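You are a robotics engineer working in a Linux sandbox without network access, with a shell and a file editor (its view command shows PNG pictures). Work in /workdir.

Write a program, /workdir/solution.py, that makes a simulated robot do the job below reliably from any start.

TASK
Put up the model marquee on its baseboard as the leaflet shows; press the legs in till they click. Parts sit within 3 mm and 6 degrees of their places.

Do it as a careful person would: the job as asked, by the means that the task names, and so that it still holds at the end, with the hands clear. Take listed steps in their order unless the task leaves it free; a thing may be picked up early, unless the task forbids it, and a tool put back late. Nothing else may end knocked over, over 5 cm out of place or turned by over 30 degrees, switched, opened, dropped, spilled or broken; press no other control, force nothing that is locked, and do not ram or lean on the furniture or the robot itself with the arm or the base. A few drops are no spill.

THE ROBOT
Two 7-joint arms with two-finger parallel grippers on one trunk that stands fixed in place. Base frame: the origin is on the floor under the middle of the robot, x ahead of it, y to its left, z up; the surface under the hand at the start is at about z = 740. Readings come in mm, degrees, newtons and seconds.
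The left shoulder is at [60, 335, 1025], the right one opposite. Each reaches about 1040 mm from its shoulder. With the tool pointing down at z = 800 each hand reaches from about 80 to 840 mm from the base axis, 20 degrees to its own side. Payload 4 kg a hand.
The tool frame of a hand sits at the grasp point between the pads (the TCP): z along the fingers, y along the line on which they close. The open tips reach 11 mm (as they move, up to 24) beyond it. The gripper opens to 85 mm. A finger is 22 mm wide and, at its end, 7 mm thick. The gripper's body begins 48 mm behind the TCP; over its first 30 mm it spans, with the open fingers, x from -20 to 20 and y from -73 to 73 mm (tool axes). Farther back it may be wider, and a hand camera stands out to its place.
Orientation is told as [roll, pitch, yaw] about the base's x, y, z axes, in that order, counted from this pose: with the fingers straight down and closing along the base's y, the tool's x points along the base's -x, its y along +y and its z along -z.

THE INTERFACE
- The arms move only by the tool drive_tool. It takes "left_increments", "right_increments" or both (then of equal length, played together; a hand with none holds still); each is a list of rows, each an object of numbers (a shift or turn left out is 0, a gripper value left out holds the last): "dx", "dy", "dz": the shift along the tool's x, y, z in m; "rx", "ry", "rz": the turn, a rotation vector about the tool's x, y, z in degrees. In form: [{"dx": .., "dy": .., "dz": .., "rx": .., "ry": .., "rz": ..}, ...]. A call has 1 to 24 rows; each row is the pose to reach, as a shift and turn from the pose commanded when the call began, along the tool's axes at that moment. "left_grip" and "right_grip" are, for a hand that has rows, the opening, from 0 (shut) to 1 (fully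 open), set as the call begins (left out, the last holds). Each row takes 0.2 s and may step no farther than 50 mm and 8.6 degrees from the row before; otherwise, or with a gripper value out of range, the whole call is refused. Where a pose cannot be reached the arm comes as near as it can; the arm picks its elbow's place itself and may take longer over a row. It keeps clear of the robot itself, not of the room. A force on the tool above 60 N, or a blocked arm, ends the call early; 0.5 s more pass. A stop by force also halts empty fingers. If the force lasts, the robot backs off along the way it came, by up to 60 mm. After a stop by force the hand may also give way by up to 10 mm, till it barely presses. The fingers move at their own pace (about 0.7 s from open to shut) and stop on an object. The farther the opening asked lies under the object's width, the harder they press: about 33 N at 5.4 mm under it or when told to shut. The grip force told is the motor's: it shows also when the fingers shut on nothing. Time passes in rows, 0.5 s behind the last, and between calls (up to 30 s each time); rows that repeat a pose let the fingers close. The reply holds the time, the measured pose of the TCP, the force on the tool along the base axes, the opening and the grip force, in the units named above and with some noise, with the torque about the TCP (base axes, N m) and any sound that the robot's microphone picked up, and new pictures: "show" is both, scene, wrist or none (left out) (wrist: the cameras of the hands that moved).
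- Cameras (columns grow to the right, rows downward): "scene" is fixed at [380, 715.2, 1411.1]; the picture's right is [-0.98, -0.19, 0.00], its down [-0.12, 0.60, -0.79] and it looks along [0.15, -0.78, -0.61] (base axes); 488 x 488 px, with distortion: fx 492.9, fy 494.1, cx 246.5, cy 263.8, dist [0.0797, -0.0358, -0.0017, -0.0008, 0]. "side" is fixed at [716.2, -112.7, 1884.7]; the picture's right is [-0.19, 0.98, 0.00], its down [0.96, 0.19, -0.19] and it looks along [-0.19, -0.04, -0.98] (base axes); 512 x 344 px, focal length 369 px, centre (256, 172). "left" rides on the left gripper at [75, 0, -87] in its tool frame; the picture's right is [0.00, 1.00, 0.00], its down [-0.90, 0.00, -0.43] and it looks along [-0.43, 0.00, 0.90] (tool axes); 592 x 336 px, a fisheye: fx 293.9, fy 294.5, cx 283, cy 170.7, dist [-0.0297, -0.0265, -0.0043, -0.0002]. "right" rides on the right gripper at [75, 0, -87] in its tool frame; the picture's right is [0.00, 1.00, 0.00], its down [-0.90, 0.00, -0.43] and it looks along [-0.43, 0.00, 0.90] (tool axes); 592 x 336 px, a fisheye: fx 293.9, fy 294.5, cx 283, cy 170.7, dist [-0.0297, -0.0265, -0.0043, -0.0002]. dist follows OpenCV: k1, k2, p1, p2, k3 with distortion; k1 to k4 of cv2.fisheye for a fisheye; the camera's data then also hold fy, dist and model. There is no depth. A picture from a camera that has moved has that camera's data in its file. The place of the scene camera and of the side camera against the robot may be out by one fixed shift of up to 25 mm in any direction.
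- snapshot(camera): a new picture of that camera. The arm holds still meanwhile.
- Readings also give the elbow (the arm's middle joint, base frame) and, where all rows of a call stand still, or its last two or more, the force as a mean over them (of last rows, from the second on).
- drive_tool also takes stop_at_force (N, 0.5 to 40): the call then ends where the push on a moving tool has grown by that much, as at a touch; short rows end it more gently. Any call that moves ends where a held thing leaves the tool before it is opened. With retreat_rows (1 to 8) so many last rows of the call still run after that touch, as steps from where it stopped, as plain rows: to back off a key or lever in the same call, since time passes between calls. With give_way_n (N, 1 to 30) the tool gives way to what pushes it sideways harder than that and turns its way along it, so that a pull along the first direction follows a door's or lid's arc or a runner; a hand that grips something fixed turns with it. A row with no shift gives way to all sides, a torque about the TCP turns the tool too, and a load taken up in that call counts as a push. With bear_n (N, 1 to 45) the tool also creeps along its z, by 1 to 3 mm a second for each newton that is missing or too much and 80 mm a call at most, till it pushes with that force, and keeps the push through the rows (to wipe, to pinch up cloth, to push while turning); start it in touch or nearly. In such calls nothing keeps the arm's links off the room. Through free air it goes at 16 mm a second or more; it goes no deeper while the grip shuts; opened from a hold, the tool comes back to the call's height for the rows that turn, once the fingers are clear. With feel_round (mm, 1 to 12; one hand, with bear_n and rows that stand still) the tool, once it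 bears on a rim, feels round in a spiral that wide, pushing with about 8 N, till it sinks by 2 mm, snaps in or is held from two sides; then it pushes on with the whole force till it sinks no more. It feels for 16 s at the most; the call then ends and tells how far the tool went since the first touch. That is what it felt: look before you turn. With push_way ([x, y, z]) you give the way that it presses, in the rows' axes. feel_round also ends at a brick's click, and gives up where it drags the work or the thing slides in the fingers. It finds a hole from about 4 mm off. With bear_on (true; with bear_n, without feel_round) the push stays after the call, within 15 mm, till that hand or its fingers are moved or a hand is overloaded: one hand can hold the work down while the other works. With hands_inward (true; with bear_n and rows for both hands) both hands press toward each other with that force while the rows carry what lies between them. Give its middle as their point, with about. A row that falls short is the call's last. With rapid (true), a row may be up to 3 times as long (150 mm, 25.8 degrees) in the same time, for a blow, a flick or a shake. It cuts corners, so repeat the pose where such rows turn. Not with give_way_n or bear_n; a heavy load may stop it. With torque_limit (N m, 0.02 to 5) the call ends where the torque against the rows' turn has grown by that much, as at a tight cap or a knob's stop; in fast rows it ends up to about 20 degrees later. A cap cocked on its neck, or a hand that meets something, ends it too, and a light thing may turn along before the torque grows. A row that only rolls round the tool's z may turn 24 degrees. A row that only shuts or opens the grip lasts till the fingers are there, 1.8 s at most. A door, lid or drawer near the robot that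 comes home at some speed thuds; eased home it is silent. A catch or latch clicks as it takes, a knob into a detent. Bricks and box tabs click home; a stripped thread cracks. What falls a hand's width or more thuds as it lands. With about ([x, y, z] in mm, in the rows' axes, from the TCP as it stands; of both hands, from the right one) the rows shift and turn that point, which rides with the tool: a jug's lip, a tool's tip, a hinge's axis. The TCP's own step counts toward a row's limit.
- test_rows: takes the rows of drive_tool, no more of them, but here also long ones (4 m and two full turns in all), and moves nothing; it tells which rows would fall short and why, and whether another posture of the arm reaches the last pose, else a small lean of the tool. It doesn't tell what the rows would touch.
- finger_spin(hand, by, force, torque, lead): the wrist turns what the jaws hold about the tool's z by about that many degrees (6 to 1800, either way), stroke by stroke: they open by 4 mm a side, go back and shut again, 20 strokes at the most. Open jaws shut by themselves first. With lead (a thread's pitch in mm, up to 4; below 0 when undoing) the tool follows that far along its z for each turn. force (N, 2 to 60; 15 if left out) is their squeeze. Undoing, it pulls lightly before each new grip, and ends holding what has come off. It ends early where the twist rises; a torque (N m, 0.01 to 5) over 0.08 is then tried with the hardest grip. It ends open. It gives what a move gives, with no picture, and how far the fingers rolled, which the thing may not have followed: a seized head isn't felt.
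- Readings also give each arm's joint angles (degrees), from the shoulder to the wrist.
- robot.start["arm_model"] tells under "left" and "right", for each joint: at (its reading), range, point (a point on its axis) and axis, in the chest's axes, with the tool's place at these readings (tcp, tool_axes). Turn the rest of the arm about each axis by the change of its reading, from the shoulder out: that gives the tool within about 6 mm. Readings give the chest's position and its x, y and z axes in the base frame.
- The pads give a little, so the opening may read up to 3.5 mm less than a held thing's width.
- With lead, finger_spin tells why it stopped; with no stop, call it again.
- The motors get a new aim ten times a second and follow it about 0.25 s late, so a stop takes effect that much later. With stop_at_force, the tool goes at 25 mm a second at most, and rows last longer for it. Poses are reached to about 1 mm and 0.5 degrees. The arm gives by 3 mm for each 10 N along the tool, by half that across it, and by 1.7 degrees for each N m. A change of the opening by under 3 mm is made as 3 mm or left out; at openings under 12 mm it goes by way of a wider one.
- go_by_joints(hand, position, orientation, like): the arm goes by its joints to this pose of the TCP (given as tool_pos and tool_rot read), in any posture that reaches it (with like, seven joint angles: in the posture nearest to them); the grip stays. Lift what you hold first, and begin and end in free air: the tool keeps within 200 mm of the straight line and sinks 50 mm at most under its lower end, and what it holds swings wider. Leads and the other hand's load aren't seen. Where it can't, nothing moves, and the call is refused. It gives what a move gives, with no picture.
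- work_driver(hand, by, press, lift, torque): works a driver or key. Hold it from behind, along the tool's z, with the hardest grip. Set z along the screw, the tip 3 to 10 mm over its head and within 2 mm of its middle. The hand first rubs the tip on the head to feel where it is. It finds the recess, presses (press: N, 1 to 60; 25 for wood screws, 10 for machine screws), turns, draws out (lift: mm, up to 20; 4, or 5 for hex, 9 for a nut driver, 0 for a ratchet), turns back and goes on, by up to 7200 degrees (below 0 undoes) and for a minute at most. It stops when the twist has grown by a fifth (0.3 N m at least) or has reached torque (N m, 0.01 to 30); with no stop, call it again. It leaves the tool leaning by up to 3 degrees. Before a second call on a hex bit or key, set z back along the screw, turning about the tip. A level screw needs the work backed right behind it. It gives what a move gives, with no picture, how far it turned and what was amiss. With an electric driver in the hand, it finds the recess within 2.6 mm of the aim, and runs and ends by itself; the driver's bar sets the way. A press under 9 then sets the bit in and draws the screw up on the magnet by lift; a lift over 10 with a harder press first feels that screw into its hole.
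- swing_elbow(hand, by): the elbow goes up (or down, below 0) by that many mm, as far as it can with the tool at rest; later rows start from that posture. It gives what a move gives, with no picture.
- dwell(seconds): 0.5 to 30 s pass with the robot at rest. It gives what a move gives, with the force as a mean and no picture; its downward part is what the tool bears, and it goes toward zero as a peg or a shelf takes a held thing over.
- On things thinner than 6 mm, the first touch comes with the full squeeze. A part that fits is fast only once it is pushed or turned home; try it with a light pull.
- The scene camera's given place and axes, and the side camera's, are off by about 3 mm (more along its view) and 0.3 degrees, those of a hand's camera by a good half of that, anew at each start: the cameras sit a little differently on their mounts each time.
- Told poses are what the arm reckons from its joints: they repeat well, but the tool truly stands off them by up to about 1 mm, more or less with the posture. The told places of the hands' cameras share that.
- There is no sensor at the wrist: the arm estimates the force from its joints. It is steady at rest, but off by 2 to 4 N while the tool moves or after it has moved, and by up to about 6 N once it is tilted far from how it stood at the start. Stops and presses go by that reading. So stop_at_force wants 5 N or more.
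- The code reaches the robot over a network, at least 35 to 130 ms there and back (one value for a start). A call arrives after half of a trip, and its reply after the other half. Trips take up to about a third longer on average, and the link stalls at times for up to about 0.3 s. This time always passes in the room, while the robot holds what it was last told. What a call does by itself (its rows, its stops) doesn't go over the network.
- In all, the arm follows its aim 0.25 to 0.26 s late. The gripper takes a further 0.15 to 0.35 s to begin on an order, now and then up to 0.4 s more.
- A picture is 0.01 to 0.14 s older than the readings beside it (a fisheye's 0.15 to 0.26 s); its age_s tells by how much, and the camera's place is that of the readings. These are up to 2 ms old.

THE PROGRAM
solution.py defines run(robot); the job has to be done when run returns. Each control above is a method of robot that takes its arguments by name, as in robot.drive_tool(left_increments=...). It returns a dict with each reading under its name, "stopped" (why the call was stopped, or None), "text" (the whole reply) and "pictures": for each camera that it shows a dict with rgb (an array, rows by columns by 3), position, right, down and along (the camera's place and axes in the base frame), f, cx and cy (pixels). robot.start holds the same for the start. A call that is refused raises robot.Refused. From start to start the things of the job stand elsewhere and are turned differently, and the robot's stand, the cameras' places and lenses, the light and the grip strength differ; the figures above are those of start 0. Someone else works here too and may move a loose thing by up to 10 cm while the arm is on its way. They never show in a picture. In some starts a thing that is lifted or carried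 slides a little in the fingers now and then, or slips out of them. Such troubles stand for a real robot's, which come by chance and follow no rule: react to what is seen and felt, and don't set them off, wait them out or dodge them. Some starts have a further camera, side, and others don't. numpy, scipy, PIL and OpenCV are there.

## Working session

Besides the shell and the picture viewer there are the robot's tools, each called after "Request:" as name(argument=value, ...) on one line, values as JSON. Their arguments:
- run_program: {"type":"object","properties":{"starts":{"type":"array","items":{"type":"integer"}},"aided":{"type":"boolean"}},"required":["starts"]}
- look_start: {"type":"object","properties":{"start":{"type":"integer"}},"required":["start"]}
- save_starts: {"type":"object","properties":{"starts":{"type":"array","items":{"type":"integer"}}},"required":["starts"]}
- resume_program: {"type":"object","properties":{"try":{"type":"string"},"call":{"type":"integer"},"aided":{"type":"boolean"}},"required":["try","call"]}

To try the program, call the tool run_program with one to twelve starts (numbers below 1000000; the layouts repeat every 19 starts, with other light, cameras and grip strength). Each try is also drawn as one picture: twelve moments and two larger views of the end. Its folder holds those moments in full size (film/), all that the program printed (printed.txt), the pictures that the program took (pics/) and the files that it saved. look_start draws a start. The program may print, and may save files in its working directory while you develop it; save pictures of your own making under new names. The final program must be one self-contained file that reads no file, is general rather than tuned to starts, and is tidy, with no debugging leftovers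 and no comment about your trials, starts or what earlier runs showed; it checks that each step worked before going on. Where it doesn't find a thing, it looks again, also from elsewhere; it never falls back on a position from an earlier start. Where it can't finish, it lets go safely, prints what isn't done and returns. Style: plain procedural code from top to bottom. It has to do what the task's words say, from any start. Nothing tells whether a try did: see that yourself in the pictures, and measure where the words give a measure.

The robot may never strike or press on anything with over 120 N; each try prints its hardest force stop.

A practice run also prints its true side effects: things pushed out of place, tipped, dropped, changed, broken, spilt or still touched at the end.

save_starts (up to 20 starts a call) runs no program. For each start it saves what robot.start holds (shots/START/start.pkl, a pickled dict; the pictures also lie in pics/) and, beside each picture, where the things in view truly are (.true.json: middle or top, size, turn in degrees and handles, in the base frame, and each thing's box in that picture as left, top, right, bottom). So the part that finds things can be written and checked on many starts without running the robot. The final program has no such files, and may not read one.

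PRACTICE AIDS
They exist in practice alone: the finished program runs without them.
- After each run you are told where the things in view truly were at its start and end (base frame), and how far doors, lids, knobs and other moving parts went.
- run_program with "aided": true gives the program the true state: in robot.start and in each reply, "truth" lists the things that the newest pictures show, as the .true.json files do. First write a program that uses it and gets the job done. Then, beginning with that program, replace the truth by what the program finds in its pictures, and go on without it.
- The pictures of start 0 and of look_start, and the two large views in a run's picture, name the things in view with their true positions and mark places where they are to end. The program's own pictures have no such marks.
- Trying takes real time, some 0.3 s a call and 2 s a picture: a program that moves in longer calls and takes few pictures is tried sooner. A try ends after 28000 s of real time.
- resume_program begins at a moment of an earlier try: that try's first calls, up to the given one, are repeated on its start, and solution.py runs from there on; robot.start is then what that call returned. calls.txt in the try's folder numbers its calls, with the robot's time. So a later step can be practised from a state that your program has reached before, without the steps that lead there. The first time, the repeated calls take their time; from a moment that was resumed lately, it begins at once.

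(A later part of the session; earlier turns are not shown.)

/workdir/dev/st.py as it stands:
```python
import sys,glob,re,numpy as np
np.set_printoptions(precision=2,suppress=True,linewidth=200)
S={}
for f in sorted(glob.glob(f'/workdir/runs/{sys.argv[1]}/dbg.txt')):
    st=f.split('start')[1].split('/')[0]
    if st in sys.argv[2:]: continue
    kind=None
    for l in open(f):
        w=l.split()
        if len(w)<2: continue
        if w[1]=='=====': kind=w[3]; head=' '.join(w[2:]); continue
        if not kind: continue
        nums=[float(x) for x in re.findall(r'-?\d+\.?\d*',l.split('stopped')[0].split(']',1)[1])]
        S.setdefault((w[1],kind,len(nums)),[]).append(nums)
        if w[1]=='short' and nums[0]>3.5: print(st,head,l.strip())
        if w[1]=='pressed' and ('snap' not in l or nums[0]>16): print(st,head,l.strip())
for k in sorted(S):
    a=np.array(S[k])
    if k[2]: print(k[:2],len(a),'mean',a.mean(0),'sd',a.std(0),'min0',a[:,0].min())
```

Request:
run_program(starts=[110,49,53,118,190,142,196,103,167,111,124,188], aided=true)

```text
start 110: the program ran to its end; ended at 1038 s after 420 calls; force stops 0; side effects: none; picture: runs/021_start110/film.png
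truly, at the start (base frame, mm): model baseboard middle [561.0, -35.0, 757.0], turned -96.0 degrees; roof truss middle [589.0, 277.0, 792.0], turned -89.0 degrees; roof truss middle [590.0, 222.0, 792.0], turned -89.0 degrees; roof truss middle [590.0, 167.0, 792.0], turned -89.0 degrees; roof rail middle [335.0, -48.0, 760.0], turned -86.0 degrees; roof rail middle [368.0, -46.0, 760.0], turned -86.0 degrees; roof rail middle [401.0, -43.0, 760.0], turned -86.0 degrees; ball finial middle [382.0, -302.0, 755.0], turned -140.0 degrees; ball finial middle [422.0, -328.0, 755.0], turned -43.0 degrees; ball finial middle [356.0, -512.0, 755.0], turned 46.0 degrees; striped roof bay middle [575.0, -281.0, 780.0], turned -98.0 degrees; striped roof bay middle [553.0, -459.0, 780.0], turned 33.0 degrees; marquee leg middle [368.0, 300.0, 800.0], turned -75.0 degrees; marquee leg middle [381.0, 252.0, 800.0], turned -75.0 degrees; marquee leg middle [393.0, 203.0, 800.0], turned -75.0 degrees; marquee leg middle [320.0, 287.0, 800.0], turned -75.0 degrees
truly, at the end (base frame, mm): model baseboard middle [562.0, -35.0, 757.0], turned -96.0 degrees; roof truss middle [561.0, -35.0, 895.0], turned -96.0 degrees; roof truss middle [573.0, 79.0, 895.0], turned -96.0 degrees; roof truss middle [551.0, -150.0, 895.0], turned -96.0 degrees; roof rail middle [486.0, -28.0, 880.0], turned -95.0 degrees; roof rail middle [562.0, -36.0, 920.0], turned -96.0 degrees; roof rail middle [636.0, -43.0, 880.0], turned 85.0 degrees; ball finial middle [551.0, -149.0, 940.0], turned -74.0 degrees; ball finial middle [561.0, -35.0, 940.0], turned 102.0 degrees; ball finial middle [573.0, 80.0, 940.0], turned 40.0 degrees; striped roof bay middle [567.0, 23.0, 905.0], turned -95.0 degrees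; striped roof bay middle [556.0, -92.0, 905.0], turned 84.0 degrees; marquee leg middle [476.0, -142.0, 812.0], turned -96.0 degrees; marquee leg middle [498.0, 87.0, 812.0], turned -82.0 degrees; marquee leg middle [648.0, 72.0, 812.0], turned -51.0 degrees; marquee leg middle [487.0, -28.0, 812.0], turned -66.0 degrees
The marquee is up.

start 49: the program ran to its end; ended at 732 s after 315 calls; force stops 0; side effects: none; picture: runs/021_start49/film.png
truly, at the start (base frame, mm): model baseboard middle [525.0, -50.0, 757.0], turned -89.0 degrees; roof truss middle [570.0, 283.0, 792.0], turned -112.0 degrees; roof truss middle [549.0, 232.0, 792.0], turned -112.0 degrees; roof truss middle [529.0, 181.0, 792.0], turned -112.0 degrees; roof rail middle [262.0, -64.0, 760.0], turned -93.0 degrees; roof rail middle [295.0, -65.0, 760.0], turned -93.0 degrees; roof rail middle [328.0, -67.0, 760.0], turned -93.0 degrees; ball finial middle [338.0, -269.0, 755.0], turned 3.0 degrees; ball finial middle [380.0, -52.0, 755.0], turned 127.0 degrees; ball finial middle [297.0, -272.0, 755.0], turned -15.0 degrees; striped roof bay middle [465.0, -300.0, 780.0], turned 76.0 degrees; striped roof bay middle [458.0, -549.0, 780.0], turned 143.0 degrees; marquee leg middle [328.0, 232.0, 800.0], turned -93.0 degrees; marquee leg middle [326.0, 182.0, 800.0], turned -93.0 degrees; marquee leg middle [324.0, 132.0, 800.0], turned -93.0 degrees; marquee leg middle [279.0, 234.0, 800.0], turned -93.0 degrees
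truly, at the end (base frame, mm): model baseboard middle [525.0, -50.0, 757.0], turned -89.0 degrees; roof truss middle [526.0, -50.0, 895.0], turned 91.0 degrees; roof truss middle [525.0, 65.0, 895.0], turned 91.0 degrees; roof truss middle [526.0, -165.0, 895.0], turned -89.0 degrees; roof rail middle [601.0, -50.0, 880.0], turned -90.0 degrees; roof rail middle [526.0, -50.0, 920.0], turned -90.0 degrees; roof rail middle [450.0, -51.0, 880.0], turned -90.0 degrees; ball finial middle [526.0, -50.0, 940.0], turned -58.0 degrees; ball finial middle [524.0, 65.0, 940.0], turned 140.0 degrees; ball finial middle [526.0, -165.0, 940.0], turned 118.0 degrees; striped roof bay middle [525.0, 7.0, 905.0], turned 90.0 degrees; striped roof bay middle [526.0, -108.0, 905.0], turned 90.0 degrees; marquee leg middle [452.0, -166.0, 812.0], turned -104.0 degrees; marquee leg middle [600.0, -49.0, 812.0], turned -61.0 degrees; marquee leg middle [599.0, 66.0, 812.0], turned -59.0 degrees; marquee leg middle [450.0, -51.0, 812.0], turned -121.0 degrees
The marquee is up.

start 53: the program ran to its end; ended at 738 s after 311 calls; force stops 0; side effects: none; picture: runs/021_start53/film.png
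truly, at the start (base frame, mm): model baseboard middle [561.0, -35.0, 757.0], turned -96.0 degrees; roof truss middle [589.0, 277.0, 792.0], turned -89.0 degrees; roof truss middle [590.0, 222.0, 792.0], turned -89.0 degrees; roof truss middle [590.0, 167.0, 792.0], turned -89.0 degrees; roof rail middle [335.0, -48.0, 760.0], turned -86.0 degrees; roof rail middle [368.0, -46.0, 760.0], turned -86.0 degrees; roof rail middle [401.0, -43.0, 760.0], turned -86.0 degrees; ball finial middle [382.0, -302.0, 755.0], turned -140.0 degrees; ball finial middle [422.0, -328.0, 755.0], turned -43.0 degrees; ball finial middle [356.0, -512.0, 755.0], turned 46.0 degrees; striped roof bay middle [575.0, -281.0, 780.0], turned -98.0 degrees; striped roof bay middle [553.0, -459.0, 780.0], turned 33.0 degrees; marquee leg middle [368.0, 300.0, 800.0], turned -75.0 degrees; marquee leg middle [381.0, 252.0, 800.0], turned -75.0 degrees; marquee leg middle [393.0, 203.0, 800.0], turned -75.0 degrees; marquee leg middle [320.0, 287.0, 800.0], turned -75.0 degrees
truly, at the end (base frame, mm): model baseboard middle [562.0, -35.0, 757.0], turned -96.0 degrees; roof truss middle [562.0, -36.0, 895.0], turned -96.0 degrees; roof truss middle [573.0, 79.0, 895.0], turned -96.0 degrees; roof truss middle [551.0, -150.0, 895.0], turned -95.0 degrees; roof rail middle [562.0, -35.0, 920.0], turned -96.0 degrees; roof rail middle [636.0, -43.0, 880.0], turned 85.0 degrees; roof rail middle [486.0, -28.0, 880.0], turned -95.0 degrees; ball finial middle [551.0, -149.0, 940.0], turned -163.0 degrees; ball finial middle [573.0, 79.0, 940.0], turned -76.0 degrees; ball finial middle [561.0, -35.0, 940.0], turned 70.0 degrees; striped roof bay middle [567.0, 22.0, 905.0], turned -96.0 degrees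; striped roof bay middle [556.0, -92.0, 905.0], turned 84.0 degrees; marquee leg middle [476.0, -142.0, 812.0], turned -98.0 degrees; marquee leg middle [498.0, 87.0, 812.0], turned -83.0 degrees; marquee leg middle [648.0, 72.0, 812.0], turned -51.0 degrees; marquee leg middle [487.0, -28.0, 812.0], turned -82.0 degrees
The marquee is up.

start 118: the program ran to its end; ended at 799 s after 327 calls; force stops 0; side effects: none; picture: runs/021_start118/film.png
truly, at the start (base frame, mm): model baseboard middle [680.0, -145.0, 757.0], turned -92.0 degrees; roof truss middle [695.0, 219.0, 792.0], turned -105.0 degrees; roof truss middle [681.0, 166.0, 792.0], turned -105.0 degrees; roof truss middle [667.0, 112.0, 792.0], turned -105.0 degrees; roof rail middle [438.0, -159.0, 760.0], turned -103.0 degrees; roof rail middle [470.0, -167.0, 760.0], turned -103.0 degrees; roof rail middle [502.0, -174.0, 760.0], turned -103.0 degrees; ball finial middle [711.0, -429.0, 755.0], turned 28.0 degrees; ball finial middle [409.0, -381.0, 755.0], turned -148.0 degrees; ball finial middle [474.0, -326.0, 755.0], turned -169.0 degrees; striped roof bay middle [590.0, -381.0, 780.0], turned -95.0 degrees; striped roof bay middle [567.0, -552.0, 780.0], turned -162.0 degrees; marquee leg middle [519.0, 139.0, 800.0], turned -93.0 degrees; marquee leg middle [516.0, 89.0, 800.0], turned -93.0 degrees; marquee leg middle [514.0, 39.0, 800.0], turned -93.0 degrees; marquee leg middle [469.0, 141.0, 800.0], turned -93.0 degrees
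truly, at the end (base frame, mm): model baseboard middle [680.0, -145.0, 757.0], turned -92.0 degrees; roof truss middle [685.0, -30.0, 895.0], turned -92.0 degrees; roof truss middle [681.0, -145.0, 895.0], turned -92.0 degrees; roof truss middle [676.0, -260.0, 895.0], turned -92.0 degrees; roof rail middle [681.0, -145.0, 920.0], turned 88.0 degrees; roof rail middle [606.0, -142.0, 880.0], turned -92.0 degrees; roof rail middle [756.0, -147.0, 880.0], turned -92.0 degrees; ball finial middle [681.0, -145.0, 940.0], turned 58.0 degrees; ball finial middle [685.0, -30.0, 940.0], turned -178.0 degrees; ball finial middle [676.0, -260.0, 940.0], turned 116.0 degrees; striped roof bay middle [679.0, -202.0, 905.0], turned -93.0 degrees; striped roof bay middle [683.0, -87.0, 905.0], turned -92.0 degrees; marquee leg middle [755.0, -148.0, 812.0], turned -138.0 degrees; marquee leg middle [760.0, -33.0, 812.0], turned -168.0 degrees; marquee leg middle [610.0, -27.0, 812.0], turned -106.0 degrees; marquee leg middle [750.0, -263.0, 812.0], turned 164.0 degrees
The marquee is up.

start 190: the program ran to its end; ended at 755 s after 312 calls; force stops 0; side effects: none; picture: runs/021_start190/film.png
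truly, at the start (base frame, mm): model baseboard middle [654.0, -25.0, 757.0], turned -90.0 degrees; roof truss middle [717.0, 297.0, 792.0], turned -68.0 degrees; roof truss middle [738.0, 246.0, 792.0], turned -68.0 degrees; roof truss middle [758.0, 195.0, 792.0], turned -68.0 degrees; roof rail middle [430.0, -67.0, 760.0], turned -95.0 degrees; roof rail middle [463.0, -70.0, 760.0], turned -95.0 degrees; roof rail middle [496.0, -73.0, 760.0], turned -95.0 degrees; ball finial middle [381.0, -26.0, 755.0], turned 26.0 degrees; ball finial middle [451.0, -424.0, 755.0], turned -66.0 degrees; ball finial middle [531.0, -281.0, 755.0], turned 31.0 degrees; striped roof bay middle [654.0, -269.0, 780.0], turned -104.0 degrees; striped roof bay middle [741.0, -488.0, 780.0], turned -168.0 degrees; marquee leg middle [486.0, 228.0, 800.0], turned -94.0 degrees; marquee leg middle [483.0, 178.0, 800.0], turned -94.0 degrees; marquee leg middle [479.0, 128.0, 800.0], turned -94.0 degrees; marquee leg middle [437.0, 232.0, 800.0], turned -94.0 degrees
truly, at the end (base frame, mm): model baseboard middle [654.0, -25.0, 757.0], turned -90.0 degrees; roof truss middle [654.0, -140.0, 895.0], turned -90.0 degrees; roof truss middle [655.0, -25.0, 895.0], turned -90.0 degrees; roof truss middle [655.0, 90.0, 895.0], turned -90.0 degrees; roof rail middle [655.0, -25.0, 920.0], turned 90.0 degrees; roof rail middle [579.0, -25.0, 880.0], turned -90.0 degrees; roof rail middle [730.0, -25.0, 880.0], turned -90.0 degrees; ball finial middle [655.0, 90.0, 940.0], turned 86.0 degrees; ball finial middle [655.0, -25.0, 940.0], turned -110.0 degrees; ball finial middle [655.0, -140.0, 940.0], turned -90.0 degrees; striped roof bay middle [655.0, 33.0, 905.0], turned -90.0 degrees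; striped roof bay middle [655.0, -82.0, 905.0], turned -90.0 degrees; marquee leg middle [729.0, -25.0, 812.0], turned -46.0 degrees; marquee leg middle [579.0, -140.0, 812.0], turned -107.0 degrees; marquee leg middle [729.0, -140.0, 812.0], turned -174.0 degrees; marquee leg middle [729.0, 90.0, 812.0], turned -15.0 degrees
The marquee is up.

start 142: the program ran to its end; ended at 744 s after 309 calls; force stops 0; side effects: none; picture: runs/021_start142/film.png
truly, at the start (base frame, mm): model baseboard middle [646.0, -142.0, 757.0], turned -89.0 degrees; roof truss middle [705.0, 206.0, 792.0], turned -70.0 degrees; roof truss middle [724.0, 155.0, 792.0], turned -70.0 degrees; roof truss middle [743.0, 103.0, 792.0], turned -70.0 degrees; roof rail middle [419.0, -179.0, 760.0], turned -89.0 degrees; roof rail middle [452.0, -178.0, 760.0], turned -89.0 degrees; roof rail middle [485.0, -178.0, 760.0], turned -89.0 degrees; ball finial middle [407.0, -381.0, 755.0], turned -111.0 degrees; ball finial middle [451.0, -458.0, 755.0], turned -17.0 degrees; ball finial middle [503.0, -503.0, 755.0], turned 38.0 degrees; striped roof bay middle [572.0, -376.0, 780.0], turned -90.0 degrees; striped roof bay middle [643.0, -535.0, 780.0], turned 130.0 degrees; marquee leg middle [478.0, 119.0, 800.0], turned -91.0 degrees; marquee leg middle [477.0, 69.0, 800.0], turned -91.0 degrees; marquee leg middle [476.0, 19.0, 800.0], turned -91.0 degrees; marquee leg middle [428.0, 120.0, 800.0], turned -91.0 degrees
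truly, at the end (base frame, mm): model baseboard middle [646.0, -142.0, 757.0], turned -89.0 degrees; roof truss middle [644.0, -27.0, 895.0], turned -89.0 degrees; roof truss middle [646.0, -142.0, 895.0], turned -89.0 degrees; roof truss middle [648.0, -256.0, 895.0], turned -89.0 degrees; roof rail middle [571.0, -142.0, 880.0], turned -89.0 degrees; roof rail middle [646.0, -142.0, 920.0], turned 91.0 degrees; roof rail middle [721.0, -140.0, 880.0], turned -89.0 degrees; ball finial middle [646.0, -141.0, 940.0], turned 13.0 degrees; ball finial middle [644.0, -26.0, 940.0], turned 136.0 degrees; striped roof bay middle [645.0, -84.0, 905.0], turned -89.0 degrees; striped roof bay middle [647.0, -199.0, 905.0], turned 91.0 degrees; marquee leg middle [572.0, -257.0, 812.0], turned -117.0 degrees; marquee leg middle [571.0, -142.0, 812.0], turned -102.0 degrees; marquee leg middle [570.0, -27.0, 812.0], turned -102.0 degrees; marquee leg middle [720.0, -26.0, 812.0], turned -44.0 degrees; marquee leg middle [721.0, -141.0, 812.0], turned -163.0 degrees
The marquee is up.

start 196: the program ran to its end; ended at 703 s after 306 calls; force stops 0; side effects: none; picture: runs/021_start196/film.png
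truly, at the start (base frame, mm): model baseboard middle [563.0, -83.0, 757.0], turned -86.0 degrees; roof truss middle [545.0, 256.0, 792.0], turned -72.0 degrees; roof truss middle [562.0, 203.0, 792.0], turned -72.0 degrees; roof truss middle [579.0, 151.0, 792.0], turned -72.0 degrees; roof rail middle [309.0, -57.0, 760.0], turned -86.0 degrees; roof rail middle [342.0, -55.0, 760.0], turned -86.0 degrees; roof rail middle [375.0, -53.0, 760.0], turned -86.0 degrees; ball finial middle [317.0, -257.0, 755.0], turned 44.0 degrees; ball finial middle [396.0, -401.0, 755.0], turned 33.0 degrees; ball finial middle [395.0, -236.0, 755.0], turned 75.0 degrees; striped roof bay middle [506.0, -323.0, 780.0], turned -90.0 degrees; striped roof bay middle [447.0, -556.0, 780.0], turned 177.0 degrees; marquee leg middle [391.0, 240.0, 800.0], turned -84.0 degrees; marquee leg middle [396.0, 191.0, 800.0], turned -84.0 degrees; marquee leg middle [400.0, 141.0, 800.0], turned -84.0 degrees; marquee leg middle [341.0, 236.0, 800.0], turned -84.0 degrees
truly, at the end (base frame, mm): model baseboard middle [563.0, -83.0, 757.0], turned -86.0 degrees; roof truss middle [554.0, 31.0, 895.0], turned -86.0 degrees; roof truss middle [563.0, -83.0, 895.0], turned -86.0 degrees; roof truss middle [571.0, -198.0, 895.0], turned -86.0 degrees; roof rail middle [563.0, -83.0, 920.0], turned -86.0 degrees; roof rail middle [488.0, -89.0, 880.0], turned -86.0 degrees; roof rail middle [638.0, -78.0, 880.0], turned -86.0 degrees; ball finial middle [572.0, -198.0, 940.0], turned -68.0 degrees; ball finial middle [563.0, -83.0, 940.0], turned 126.0 degrees; ball finial middle [555.0, 31.0, 940.0], turned 63.0 degrees; striped roof bay middle [559.0, -26.0, 905.0], turned -86.0 degrees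; striped roof bay middle [568.0, -140.0, 905.0], turned -86.0 degrees; marquee leg middle [629.0, 37.0, 812.0], turned -74.0 degrees; marquee leg middle [497.0, -203.0, 812.0], turned -100.0 degrees; marquee leg middle [488.0, -89.0, 812.0], turned -98.0 degrees; marquee leg middle [479.0, 26.0, 812.0], turned -100.0 degrees
The marquee is up.

start 103: the program ran to its end; ended at 966 s after 368 calls; force stops 0; side effects: none; picture: runs/021_start103/film.png
truly, at the start (base frame, mm): model baseboard middle [684.0, -46.0, 757.0], turned -79.0 degrees; roof truss middle [638.0, 318.0, 792.0], turned -81.0 degrees; roof truss middle [647.0, 263.0, 792.0], turned -81.0 degrees; roof truss middle [656.0, 209.0, 792.0], turned -81.0 degrees; roof rail middle [456.0, -15.0, 760.0], turned -89.0 degrees; roof rail middle [489.0, -14.0, 760.0], turned -89.0 degrees; roof rail middle [522.0, -14.0, 760.0], turned -89.0 degrees; ball finial middle [816.0, -250.0, 755.0], turned -180.0 degrees; ball finial middle [423.0, -215.0, 755.0], turned -94.0 degrees; ball finial middle [651.0, -413.0, 755.0], turned 60.0 degrees; striped roof bay middle [635.0, -285.0, 780.0], turned -90.0 degrees; striped roof bay middle [534.0, -498.0, 780.0], turned 7.0 degrees; marquee leg middle [483.0, 288.0, 800.0], turned -101.0 degrees; marquee leg middle [474.0, 239.0, 800.0], turned -101.0 degrees; marquee leg middle [465.0, 190.0, 800.0], turned -101.0 degrees; marquee leg middle [434.0, 298.0, 800.0], turned -101.0 degrees
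truly, at the end (base frame, mm): model baseboard middle [684.0, -46.0, 757.0], turned -79.0 degrees; roof truss middle [685.0, -46.0, 895.0], turned -79.0 degrees; roof truss middle [662.0, 66.0, 895.0], turned -79.0 degrees; roof truss middle [708.0, -159.0, 895.0], turned -79.0 degrees; roof rail middle [759.0, -32.0, 880.0], turned -79.0 degrees; roof rail middle [612.0, -61.0, 880.0], turned -79.0 degrees; roof rail middle [685.0, -47.0, 920.0], turned 101.0 degrees; ball finial middle [663.0, 66.0, 940.0], turned -151.0 degrees; ball finial middle [708.0, -159.0, 940.0], turned 177.0 degrees; ball finial middle [685.0, -46.0, 940.0], turned 66.0 degrees; striped roof bay middle [674.0, 10.0, 905.0], turned -79.0 degrees; striped roof bay middle [697.0, -101.0, 905.0], turned 101.0 degrees; marquee leg middle [634.0, -174.0, 812.0], turned -78.0 degrees; marquee leg middle [611.0, -61.0, 812.0], turned -110.0 degrees; marquee leg middle [588.0, 51.0, 812.0], turned -109.0 degrees; marquee leg middle [781.0, -144.0, 812.0], turned -168.0 degrees
The marquee is up.

start 167: the program ran to its end; ended at 777 s after 328 calls; force stops 0; side effects: none; picture: runs/021_start167/film.png
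truly, at the start (base frame, mm): model baseboard middle [561.0, -35.0, 757.0], turned -96.0 degrees; roof truss middle [589.0, 277.0, 792.0], turned -89.0 degrees; roof truss middle [590.0, 222.0, 792.0], turned -89.0 degrees; roof truss middle [590.0, 167.0, 792.0], turned -89.0 degrees; roof rail middle [335.0, -48.0, 760.0], turned -86.0 degrees; roof rail middle [368.0, -46.0, 760.0], turned -86.0 degrees; roof rail middle [401.0, -44.0, 760.0], turned -86.0 degrees; ball finial middle [382.0, -303.0, 755.0], turned -140.0 degrees; ball finial middle [422.0, -328.0, 755.0], turned -43.0 degrees; ball finial middle [356.0, -512.0, 755.0], turned 46.0 degrees; striped roof bay middle [575.0, -281.0, 780.0], turned -98.0 degrees; striped roof bay middle [553.0, -459.0, 780.0], turned 33.0 degrees; marquee leg middle [368.0, 300.0, 800.0], turned -75.0 degrees; marquee leg middle [381.0, 251.0, 800.0], turned -75.0 degrees; marquee leg middle [393.0, 203.0, 800.0], turned -75.0 degrees; marquee leg middle [320.0, 287.0, 800.0], turned -75.0 degrees
truly, at the end (base frame, mm): model baseboard middle [562.0, -35.0, 757.0], turned -96.0 degrees; roof truss middle [573.0, 79.0, 895.0], turned -96.0 degrees; roof truss middle [562.0, -36.0, 895.0], turned -96.0 degrees; roof truss middle [550.0, -150.0, 895.0], turned -96.0 degrees; roof rail middle [562.0, -36.0, 920.0], turned -96.0 degrees; roof rail middle [487.0, -29.0, 880.0], turned -96.0 degrees; roof rail middle [637.0, -43.0, 880.0], turned 84.0 degrees; ball finial middle [551.0, -150.0, 940.0], turned -160.0 degrees; ball finial middle [562.0, -35.0, 940.0], turned -46.0 degrees; ball finial middle [574.0, 78.0, 940.0], turned 25.0 degrees; striped roof bay middle [557.0, -92.0, 905.0], turned 84.0 degrees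; striped roof bay middle [568.0, 22.0, 905.0], turned 84.0 degrees; marquee leg middle [476.0, -142.0, 812.0], turned -97.0 degrees; marquee leg middle [498.0, 86.0, 812.0], turned -82.0 degrees; marquee leg middle [648.0, 72.0, 812.0], turned -51.0 degrees; marquee leg middle [487.0, -28.0, 812.0], turned -82.0 degrees
The marquee is up.

start 111: the program ran to its end; ended at 814 s after 335 calls; force stops 0; side effects: none; picture: runs/021_start111/film.png
truly, at the start (base frame, mm): model baseboard middle [592.0, 33.0, 757.0], turned -92.0 degrees; roof truss middle [597.0, 388.0, 792.0], turned -61.0 degrees; roof truss middle [624.0, 340.0, 792.0], turned -61.0 degrees; roof truss middle [651.0, 292.0, 792.0], turned -61.0 degrees; roof rail middle [358.0, 22.0, 760.0], turned -89.0 degrees; roof rail middle [391.0, 23.0, 760.0], turned -89.0 degrees; roof rail middle [424.0, 24.0, 760.0], turned -89.0 degrees; ball finial middle [389.0, -242.0, 755.0], turned -162.0 degrees; ball finial middle [371.0, -149.0, 755.0], turned 64.0 degrees; ball finial middle [483.0, -328.0, 755.0], turned -131.0 degrees; striped roof bay middle [606.0, -215.0, 780.0], turned 98.0 degrees; striped roof bay middle [679.0, -413.0, 780.0], turned -47.0 degrees; marquee leg middle [411.0, 341.0, 800.0], turned -81.0 degrees; marquee leg middle [420.0, 291.0, 800.0], turned -81.0 degrees; marquee leg middle [428.0, 242.0, 800.0], turned -81.0 degrees; marquee leg middle [362.0, 332.0, 800.0], turned -81.0 degrees
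truly, at the end (base frame, mm): model baseboard middle [592.0, 33.0, 757.0], turned -92.0 degrees; roof truss middle [596.0, 148.0, 895.0], turned -92.0 degrees; roof truss middle [593.0, 32.0, 895.0], turned -92.0 degrees; roof truss middle [590.0, -82.0, 895.0], turned -91.0 degrees; roof rail middle [593.0, 33.0, 920.0], turned 88.0 degrees; roof rail middle [517.0, 34.0, 880.0], turned -92.0 degrees; roof rail middle [668.0, 30.0, 880.0], turned 88.0 degrees; ball finial middle [593.0, 32.0, 940.0], turned -116.0 degrees; ball finial middle [596.0, 147.0, 940.0], turned 112.0 degrees; ball finial middle [590.0, -82.0, 940.0], turned -176.0 degrees; striped roof bay middle [591.0, -24.0, 905.0], turned 89.0 degrees; striped roof bay middle [594.0, 91.0, 905.0], turned 89.0 degrees; marquee leg middle [667.0, 31.0, 812.0], turned -61.0 degrees; marquee leg middle [517.0, 35.0, 812.0], turned -93.0 degrees; marquee leg middle [521.0, 150.0, 812.0], turned -76.0 degrees; marquee leg middle [514.0, -80.0, 812.0], turned -105.0 degrees
The marquee is up.

start 124: the program ran to its end; ended at 792 s after 329 calls; force stops 0; side effects: none; picture: runs/021_start124/film.png
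truly, at the start (base frame, mm): model baseboard middle [625.0, -45.0, 757.0], turned 98.0 degrees; roof truss middle [627.0, 296.0, 792.0], turned -79.0 degrees; roof truss middle [637.0, 242.0, 792.0], turned -79.0 degrees; roof truss middle [647.0, 188.0, 792.0], turned -79.0 degrees; roof rail middle [381.0, -31.0, 760.0], turned -77.0 degrees; roof rail middle [413.0, -24.0, 760.0], turned -77.0 degrees; roof rail middle [445.0, -17.0, 760.0], turned -77.0 degrees; ball finial middle [408.0, -203.0, 755.0], turned 169.0 degrees; ball finial middle [348.0, -252.0, 755.0], turned -148.0 degrees; ball finial middle [380.0, -491.0, 755.0], turned 35.0 degrees; striped roof bay middle [710.0, -370.0, 780.0], turned 2.0 degrees; striped roof bay middle [564.0, -354.0, 780.0], turned 14.0 degrees; marquee leg middle [421.0, 264.0, 800.0], turned -80.0 degrees; marquee leg middle [430.0, 215.0, 800.0], turned -80.0 degrees; marquee leg middle [438.0, 166.0, 800.0], turned -80.0 degrees; marquee leg middle [372.0, 256.0, 800.0], turned -80.0 degrees
truly, at the end (base frame, mm): model baseboard middle [626.0, -45.0, 757.0], turned 98.0 degrees; roof truss middle [610.0, 68.0, 895.0], turned -82.0 degrees; roof truss middle [626.0, -45.0, 895.0], turned -82.0 degrees; roof truss middle [642.0, -159.0, 895.0], turned -82.0 degrees; roof rail middle [626.0, -46.0, 920.0], turned 98.0 degrees; roof rail middle [552.0, -57.0, 880.0], turned -82.0 degrees; roof rail middle [701.0, -35.0, 880.0], turned 98.0 degrees; ball finial middle [609.0, 69.0, 940.0], turned -165.0 degrees; ball finial middle [643.0, -159.0, 940.0], turned -91.0 degrees; ball finial middle [626.0, -45.0, 940.0], turned 45.0 degrees; striped roof bay middle [618.0, 12.0, 905.0], turned 98.0 degrees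; striped roof bay middle [635.0, -101.0, 905.0], turned 98.0 degrees; marquee leg middle [700.0, -34.0, 812.0], turned -52.0 degrees; marquee leg middle [684.0, 79.0, 812.0], turned -50.0 degrees; marquee leg middle [535.0, 58.0, 812.0], turned -96.0 degrees; marquee leg middle [568.0, -170.0, 812.0], turned -115.0 degrees
The marquee is up.

start 188: the program ran to its end; ended at 778 s after 326 calls; force stops 0; side effects: none; picture: runs/021_start188/film.png
truly, at the start (base frame, mm): model baseboard middle [609.0, -135.0, 757.0], turned -90.0 degrees; roof truss middle [621.0, 193.0, 792.0], turned -64.0 degrees; roof truss middle [645.0, 144.0, 792.0], turned -64.0 degrees; roof truss middle [669.0, 94.0, 792.0], turned -64.0 degrees; roof rail middle [370.0, -68.0, 760.0], turned -80.0 degrees; roof rail middle [403.0, -62.0, 760.0], turned -80.0 degrees; roof rail middle [435.0, -57.0, 760.0], turned -80.0 degrees; ball finial middle [389.0, -403.0, 755.0], turned -125.0 degrees; ball finial middle [405.0, -525.0, 755.0], turned -46.0 degrees; ball finial middle [384.0, -309.0, 755.0], turned 31.0 degrees; striped roof bay middle [606.0, -377.0, 780.0], turned -95.0 degrees; striped roof bay middle [537.0, -590.0, 780.0], turned 26.0 degrees; marquee leg middle [436.0, 223.0, 800.0], turned -80.0 degrees; marquee leg middle [445.0, 174.0, 800.0], turned -80.0 degrees; marquee leg middle [454.0, 124.0, 800.0], turned -80.0 degrees; marquee leg middle [386.0, 214.0, 800.0], turned -80.0 degrees
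truly, at the end (base frame, mm): model baseboard middle [610.0, -134.0, 757.0], turned -90.0 degrees; roof truss middle [611.0, -20.0, 895.0], turned -91.0 degrees; roof truss middle [610.0, -134.0, 895.0], turned -90.0 degrees; roof truss middle [609.0, -250.0, 895.0], turned -91.0 degrees; roof rail middle [611.0, -134.0, 920.0], turned -91.0 degrees; roof rail middle [536.0, -133.0, 880.0], turned -90.0 degrees; roof rail middle [686.0, -136.0, 880.0], turned 90.0 degrees; ball finial middle [610.0, -249.0, 940.0], turned -142.0 degrees; ball finial middle [612.0, -20.0, 940.0], turned -30.0 degrees; ball finial middle [611.0, -134.0, 940.0], turned 0.0 degrees; striped roof bay middle [611.0, -191.0, 905.0], turned 89.0 degrees; striped roof bay middle [611.0, -77.0, 905.0], turned 89.0 degrees; marquee leg middle [534.0, -249.0, 812.0], turned -90.0 degrees; marquee leg middle [685.0, -135.0, 812.0], turned -122.0 degrees; marquee leg middle [686.0, -20.0, 812.0], turned -168.0 degrees; marquee leg middle [535.0, -134.0, 812.0], turned -104.0 degrees
The marquee is up.
```

```bash
cd /workdir; grep -E "TROUBLE|hunt|gone|load.!|detour" runs/016_*/dbg.txt | cut -c10-170 | head -60
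```

```text
grep: runs/016_*/dbg.txt: No such file or directory
```

```bash
cd /workdir; grep -E "TROUBLE|hunt|gone|load.!|detour" runs/021_*/dbg.txt | cut -c15-160 | sed 's/.dbg.txt//' | head -60; python3 dev/st.py '021_*' | grep -E "^\('(seated|locate|short|pressed)" | cut -c1-170; grep -c "" runs/021_*/printed.txt | tr '\n' ' '; grep -l thud runs/021_*/log.txt; ls runs/021_start142/film
```

```text
103:[324] TROUBLE the fingers did not get the bay
103:[335] hunt bay 0.39 [ 628.68 -484.92  782.08] [-0.01  0.    1.  ] [ 533.7  -498.27  870.13]
103:[344] hunt bay 0.37 [ 629.06 -484.83  782.12] [-0.  0.  1.] [ 628.68 -484.92  782.08]
110:[169] loadB! 0.39 0.58 [-0.05 -7.17  0.04] 12.0
110:[209] hunt truss 0.14 [573.04  80.08 895.94] [ 0.   -0.01  1.  ] [572.77  79.03 759.06]
110:[218] hunt truss 0.27 [573.3   80.37 895.52] [-0. -0.  1.] [573.04  80.08 895.94]
110:[242] TROUBLE the rail slipped out of the fingers
110:[250] hunt rail 0.17 [388.99 -29.05 761.37] [-0. -0.  1.] [422.7  -37.95 745.04]
110:[276] loadA! 0.51 0.76 [-0.71 -2.9   0.29] 12.8
110:[313] TROUBLE the finial slipped out of the fingers
110:[323] hunt finial 0.3 [ 458.25 -225.51  747.66] [ 0.99  0.12 -0.03] [ 485.11 -194.48  766.58]
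110:[323] ===== - finial left detour 8 12 [18.22  0.   19.49] 15 32 4.2 [ -0.     1.     0.03 565.   367.5  746.65] 1341
110:[335] loadA! 0.19 0.38 [ 1.89 -1.33  0.28] 14.7
110:[349] hunt finial 0.27 [566.24 384.47 747.91] [0.   1.   0.03] [565.6  382.47 739.95]
111:[288] TROUBLE the fingers did not get the bay
111:[296] hunt bay 0.39 [ 542.59 -226.86  781.72] [-0.  0.  1.] [ 606.57 -215.79  740.22]
118:[211] TROUBLE the rail is not where it was
118:[219] hunt rail rack 0.11 [ 468.79 -167.33  748.48] [0. 0. 1.] [ 469.01 -167.08  766.46]
118:[251] loadA! 0.08 0.32 [-2.23  1.13  0.24] 15.1
118:[265] loadA! 0.15 0.46 [-1.29 -1.92 -0.31] 14.8
142:[282] loadA! 0.17 0.63 [ 0.08 -5.49  0.39] 14.1
167:[282] TROUBLE the fingers did not get the bay
167:[290] hunt bay 0.4 [ 509.04 -266.83  782.09] [-0. -0.  1.] [ 575.28 -281.01  740.49]
188:[198] TROUBLE the rail slipped out of the fingers
188:[207] hunt rail 0.11 [401.54 -59.69 760.56] [-0. -0.  1.] [403.16 -63.63 766.05]
188:[215] loadA! 0.49 0.75 [ 0.5  -2.86  0.67] 12.8
190:[134] loadB! 0.28 0.59 [  0.12 -11.02   2.62] 12.1
196:[231] loadA! 0.32 0.48 [-0.04  2.13 -0.45] 14.8
('locate', 'bay') 73 mean [0.53 0.7  0.6  0.14 0.14 0.02 0.01 0.02 0.  ] sd [0.07 0.19 0.26 0.59 0.53 0.67 0.09 0.1  0.1 ] min0 0.41
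('locate', 'finial') 110 mean [ 0.44  0.84  0.76  0.04 -0.13 -0.02  0.   -0.    0.05] sd [0.07 0.13 0.17 0.72 0.59 0.29 0.14 0.07 0.7 ] min0 0.21
('locate', 'leg') 216 mean [ 0.58  0.75  0.6   0.01  0.03  0.01 -0.01  0.01 -0.01] sd [0.09 0.15 0.17 0.48 0.44 0.44 0.06 0.08 0.09] min0 0.32
('locate', 'rail') 111 mean [ 0.46  0.76  0.67  0.02 -0.05  0.02 -0.01 -0.01 -0.01] sd [0.08 0.12 0.1  0.57 0.53 0.43 0.07 0.12 0.13] min0 0.22
('locate', 'truss') 111 mean [ 0.54  0.8   0.8  -0.08  0.09 -0.03 -0.    0.01  0.  ] sd [0.07 0.12 0.07 0.49 0.62 0.38 0.08 0.08 0.09] min0 0.38
('pressed', 'leg') 74 mean [18.19 -3.24 -4.74 -0.4  21.02] sd [1.14 3.29 1.9  3.34 3.99] min0 18.0
('seated1', 'bay') 24 mean [1.   0.59 0.91 1.23] sd [0.   0.07 0.03 0.35] min0 1.0
('seated1', 'finial') 36 mean [1.   0.39 0.76 0.51] sd [0.   0.07 0.12 0.2 ] min0 1.0
('seated1', 'rail') 36 mean [1.   0.65 0.91 0.99] sd [0.   0.06 0.09 0.33] min0 1.0
('seated1', 'truss') 36 mean [1.   0.5  0.76 0.99] sd [0.   0.07 0.07 0.4 ] min0 1.0
('seated4', 'bay') 60 mean [4.   0.45 0.71 0.81] sd [0.   0.08 0.17 0.31] min0 4.0
('seated4', 'finial') 36 mean [4.   0.44 0.68 0.59] sd [0.   0.07 0.1  0.23] min0 4.0
('seated4', 'rail') 36 mean [4.   0.57 0.89 0.85] sd [0.   0.07 0.04 0.3 ] min0 4.0
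('seated4', 'truss') 36 mean [4.   0.41 0.81 0.73] sd [0.   0.07 0.07 0.25] min0 4.0
('short', 'bay') 24 mean [ 2.09 -0.13 -0.12  3.29] sd [0.77 1.04 1.02 1.15] min0 1.1
('short', 'finial') 36 mean [ 1.39 -0.53  0.05  3.02] sd [0.68 1.29 0.93 1.53] min0 0.2
('short', 'leg') 74 mean [ 3.26 -0.58 -0.04  4.47] sd [1.73 1.33 1.16 1.93] min0 1.6
('short', 'rail') 36 mean [ 1.89 -0.33 -0.32  3.48] sd [0.58 1.36 0.82 1.63] min0 0.9
('short', 'truss') 42 mean [3.16 0.01 0.43 2.69] sd [2.78 1.27 0.91 1.86] min0 1.5
runs/021_start103/printed.txt:1 runs/021_start110/printed.txt:1 runs/021_start111/printed.txt:1 runs/021_start118/printed.txt:1 runs/021_start124/printed.txt:1 runs/021_start142/printed.txt:1 runs/021_start167/printed.txt:1 runs/021_start188/printed.txt:1 runs/021_start190/printed.txt:1 runs/021_start196/printed.txt:1 runs/021_start49/printed.txt:1 runs/021_start53/printed.txt:1 runs/021_start110/log.txt
00_0s.png
01_38s.png
02_68s.png
03_123s.png
04_164s.png
05_193s.png
06_241s.png
07_284s.png
08_376s.png
09_500s.png
10_599s.png
11_744s.png
```

View /workdir/runs/021_start142/film.png

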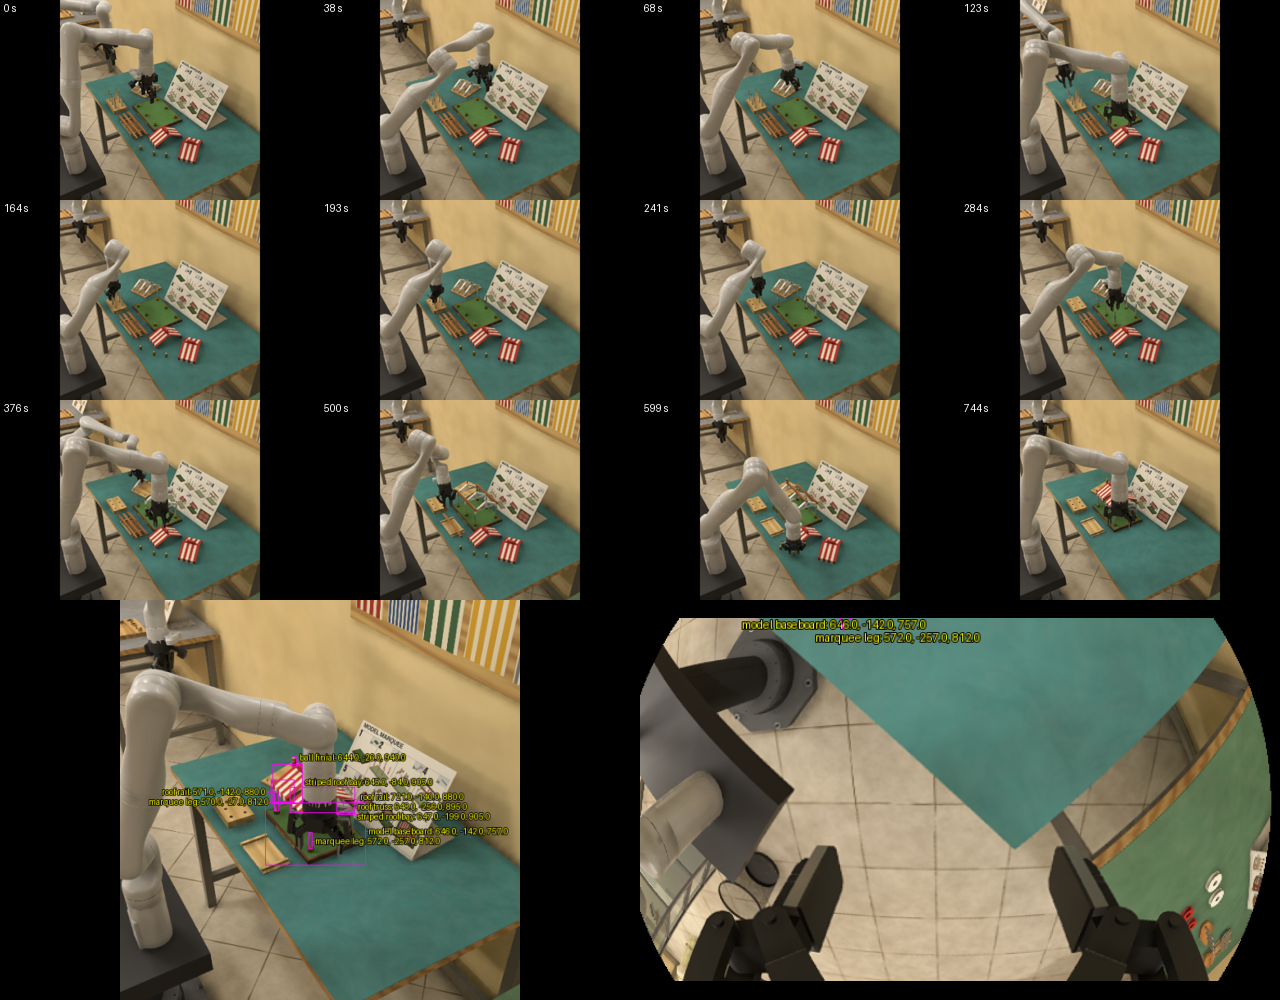

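```bash
cd /workdir; ls; ls src dev; wc -l src/*; cat dev/final.sh dev/build.sh; ls runs | tail -20
```

```text
dev
pics
runs
shots
solution.py
src
start0
tmp
dev:
arm1.py
base.py
build.sh
c1.py
c2.py
c3.py
cal1.py
cal2.py
cal3.py
cal4.py
cams.pkl
dbg.py
drop.py
ed.py
f1.py
f2.py
f3.py
fake.py
final.sh
g1.py
g2.py
h1.py
k1.py
k2.py
k3.py
l1.py
l2.py
lib.py
list.py
m1.py
mkresume.py
mnt.py
mont.py
mount5.pkl
mounts8.pkl
n1.py
n2.py
n3.py
n4.py
n5.py
n6.py
n7.py
n8.py
p1.py
q1.py
q2.py
q3.py
q4.py
q5.py
q6.py
resume.py
st.py
stop6.py
t_err.py
t_survey.py

src:
a_geom.py
b_shapes.py
c_vision.py
d_find.py
d_hunt.py
e_motion.py
f_survey.py
g_plan.py
h_job.py
  211 src/a_geom.py
   95 src/b_shapes.py
  227 src/c_vision.py
  179 src/d_find.py
  168 src/d_hunt.py
  281 src/e_motion.py
  134 src/f_survey.py
  177 src/g_plan.py
  373 src/h_job.py
 1845 total
cd /workdir; cat src/*.py | grep -v -E '^\s*dbg\(|# dbg$' > solution.py; python3 -c "import solution"
cd /workdir; cat src/*.py dev/dbg.py "$@" > solution.py; python3 -c "import solution"
013_start45
014_start45
015_start48
015_start49
015_start50
015_start51
015_start52
015_start53
021_start103
021_start110
021_start111
021_start118
021_start124
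021_start142
021_start167
021_start188
021_start190
021_start196
021_start49
021_start53
```

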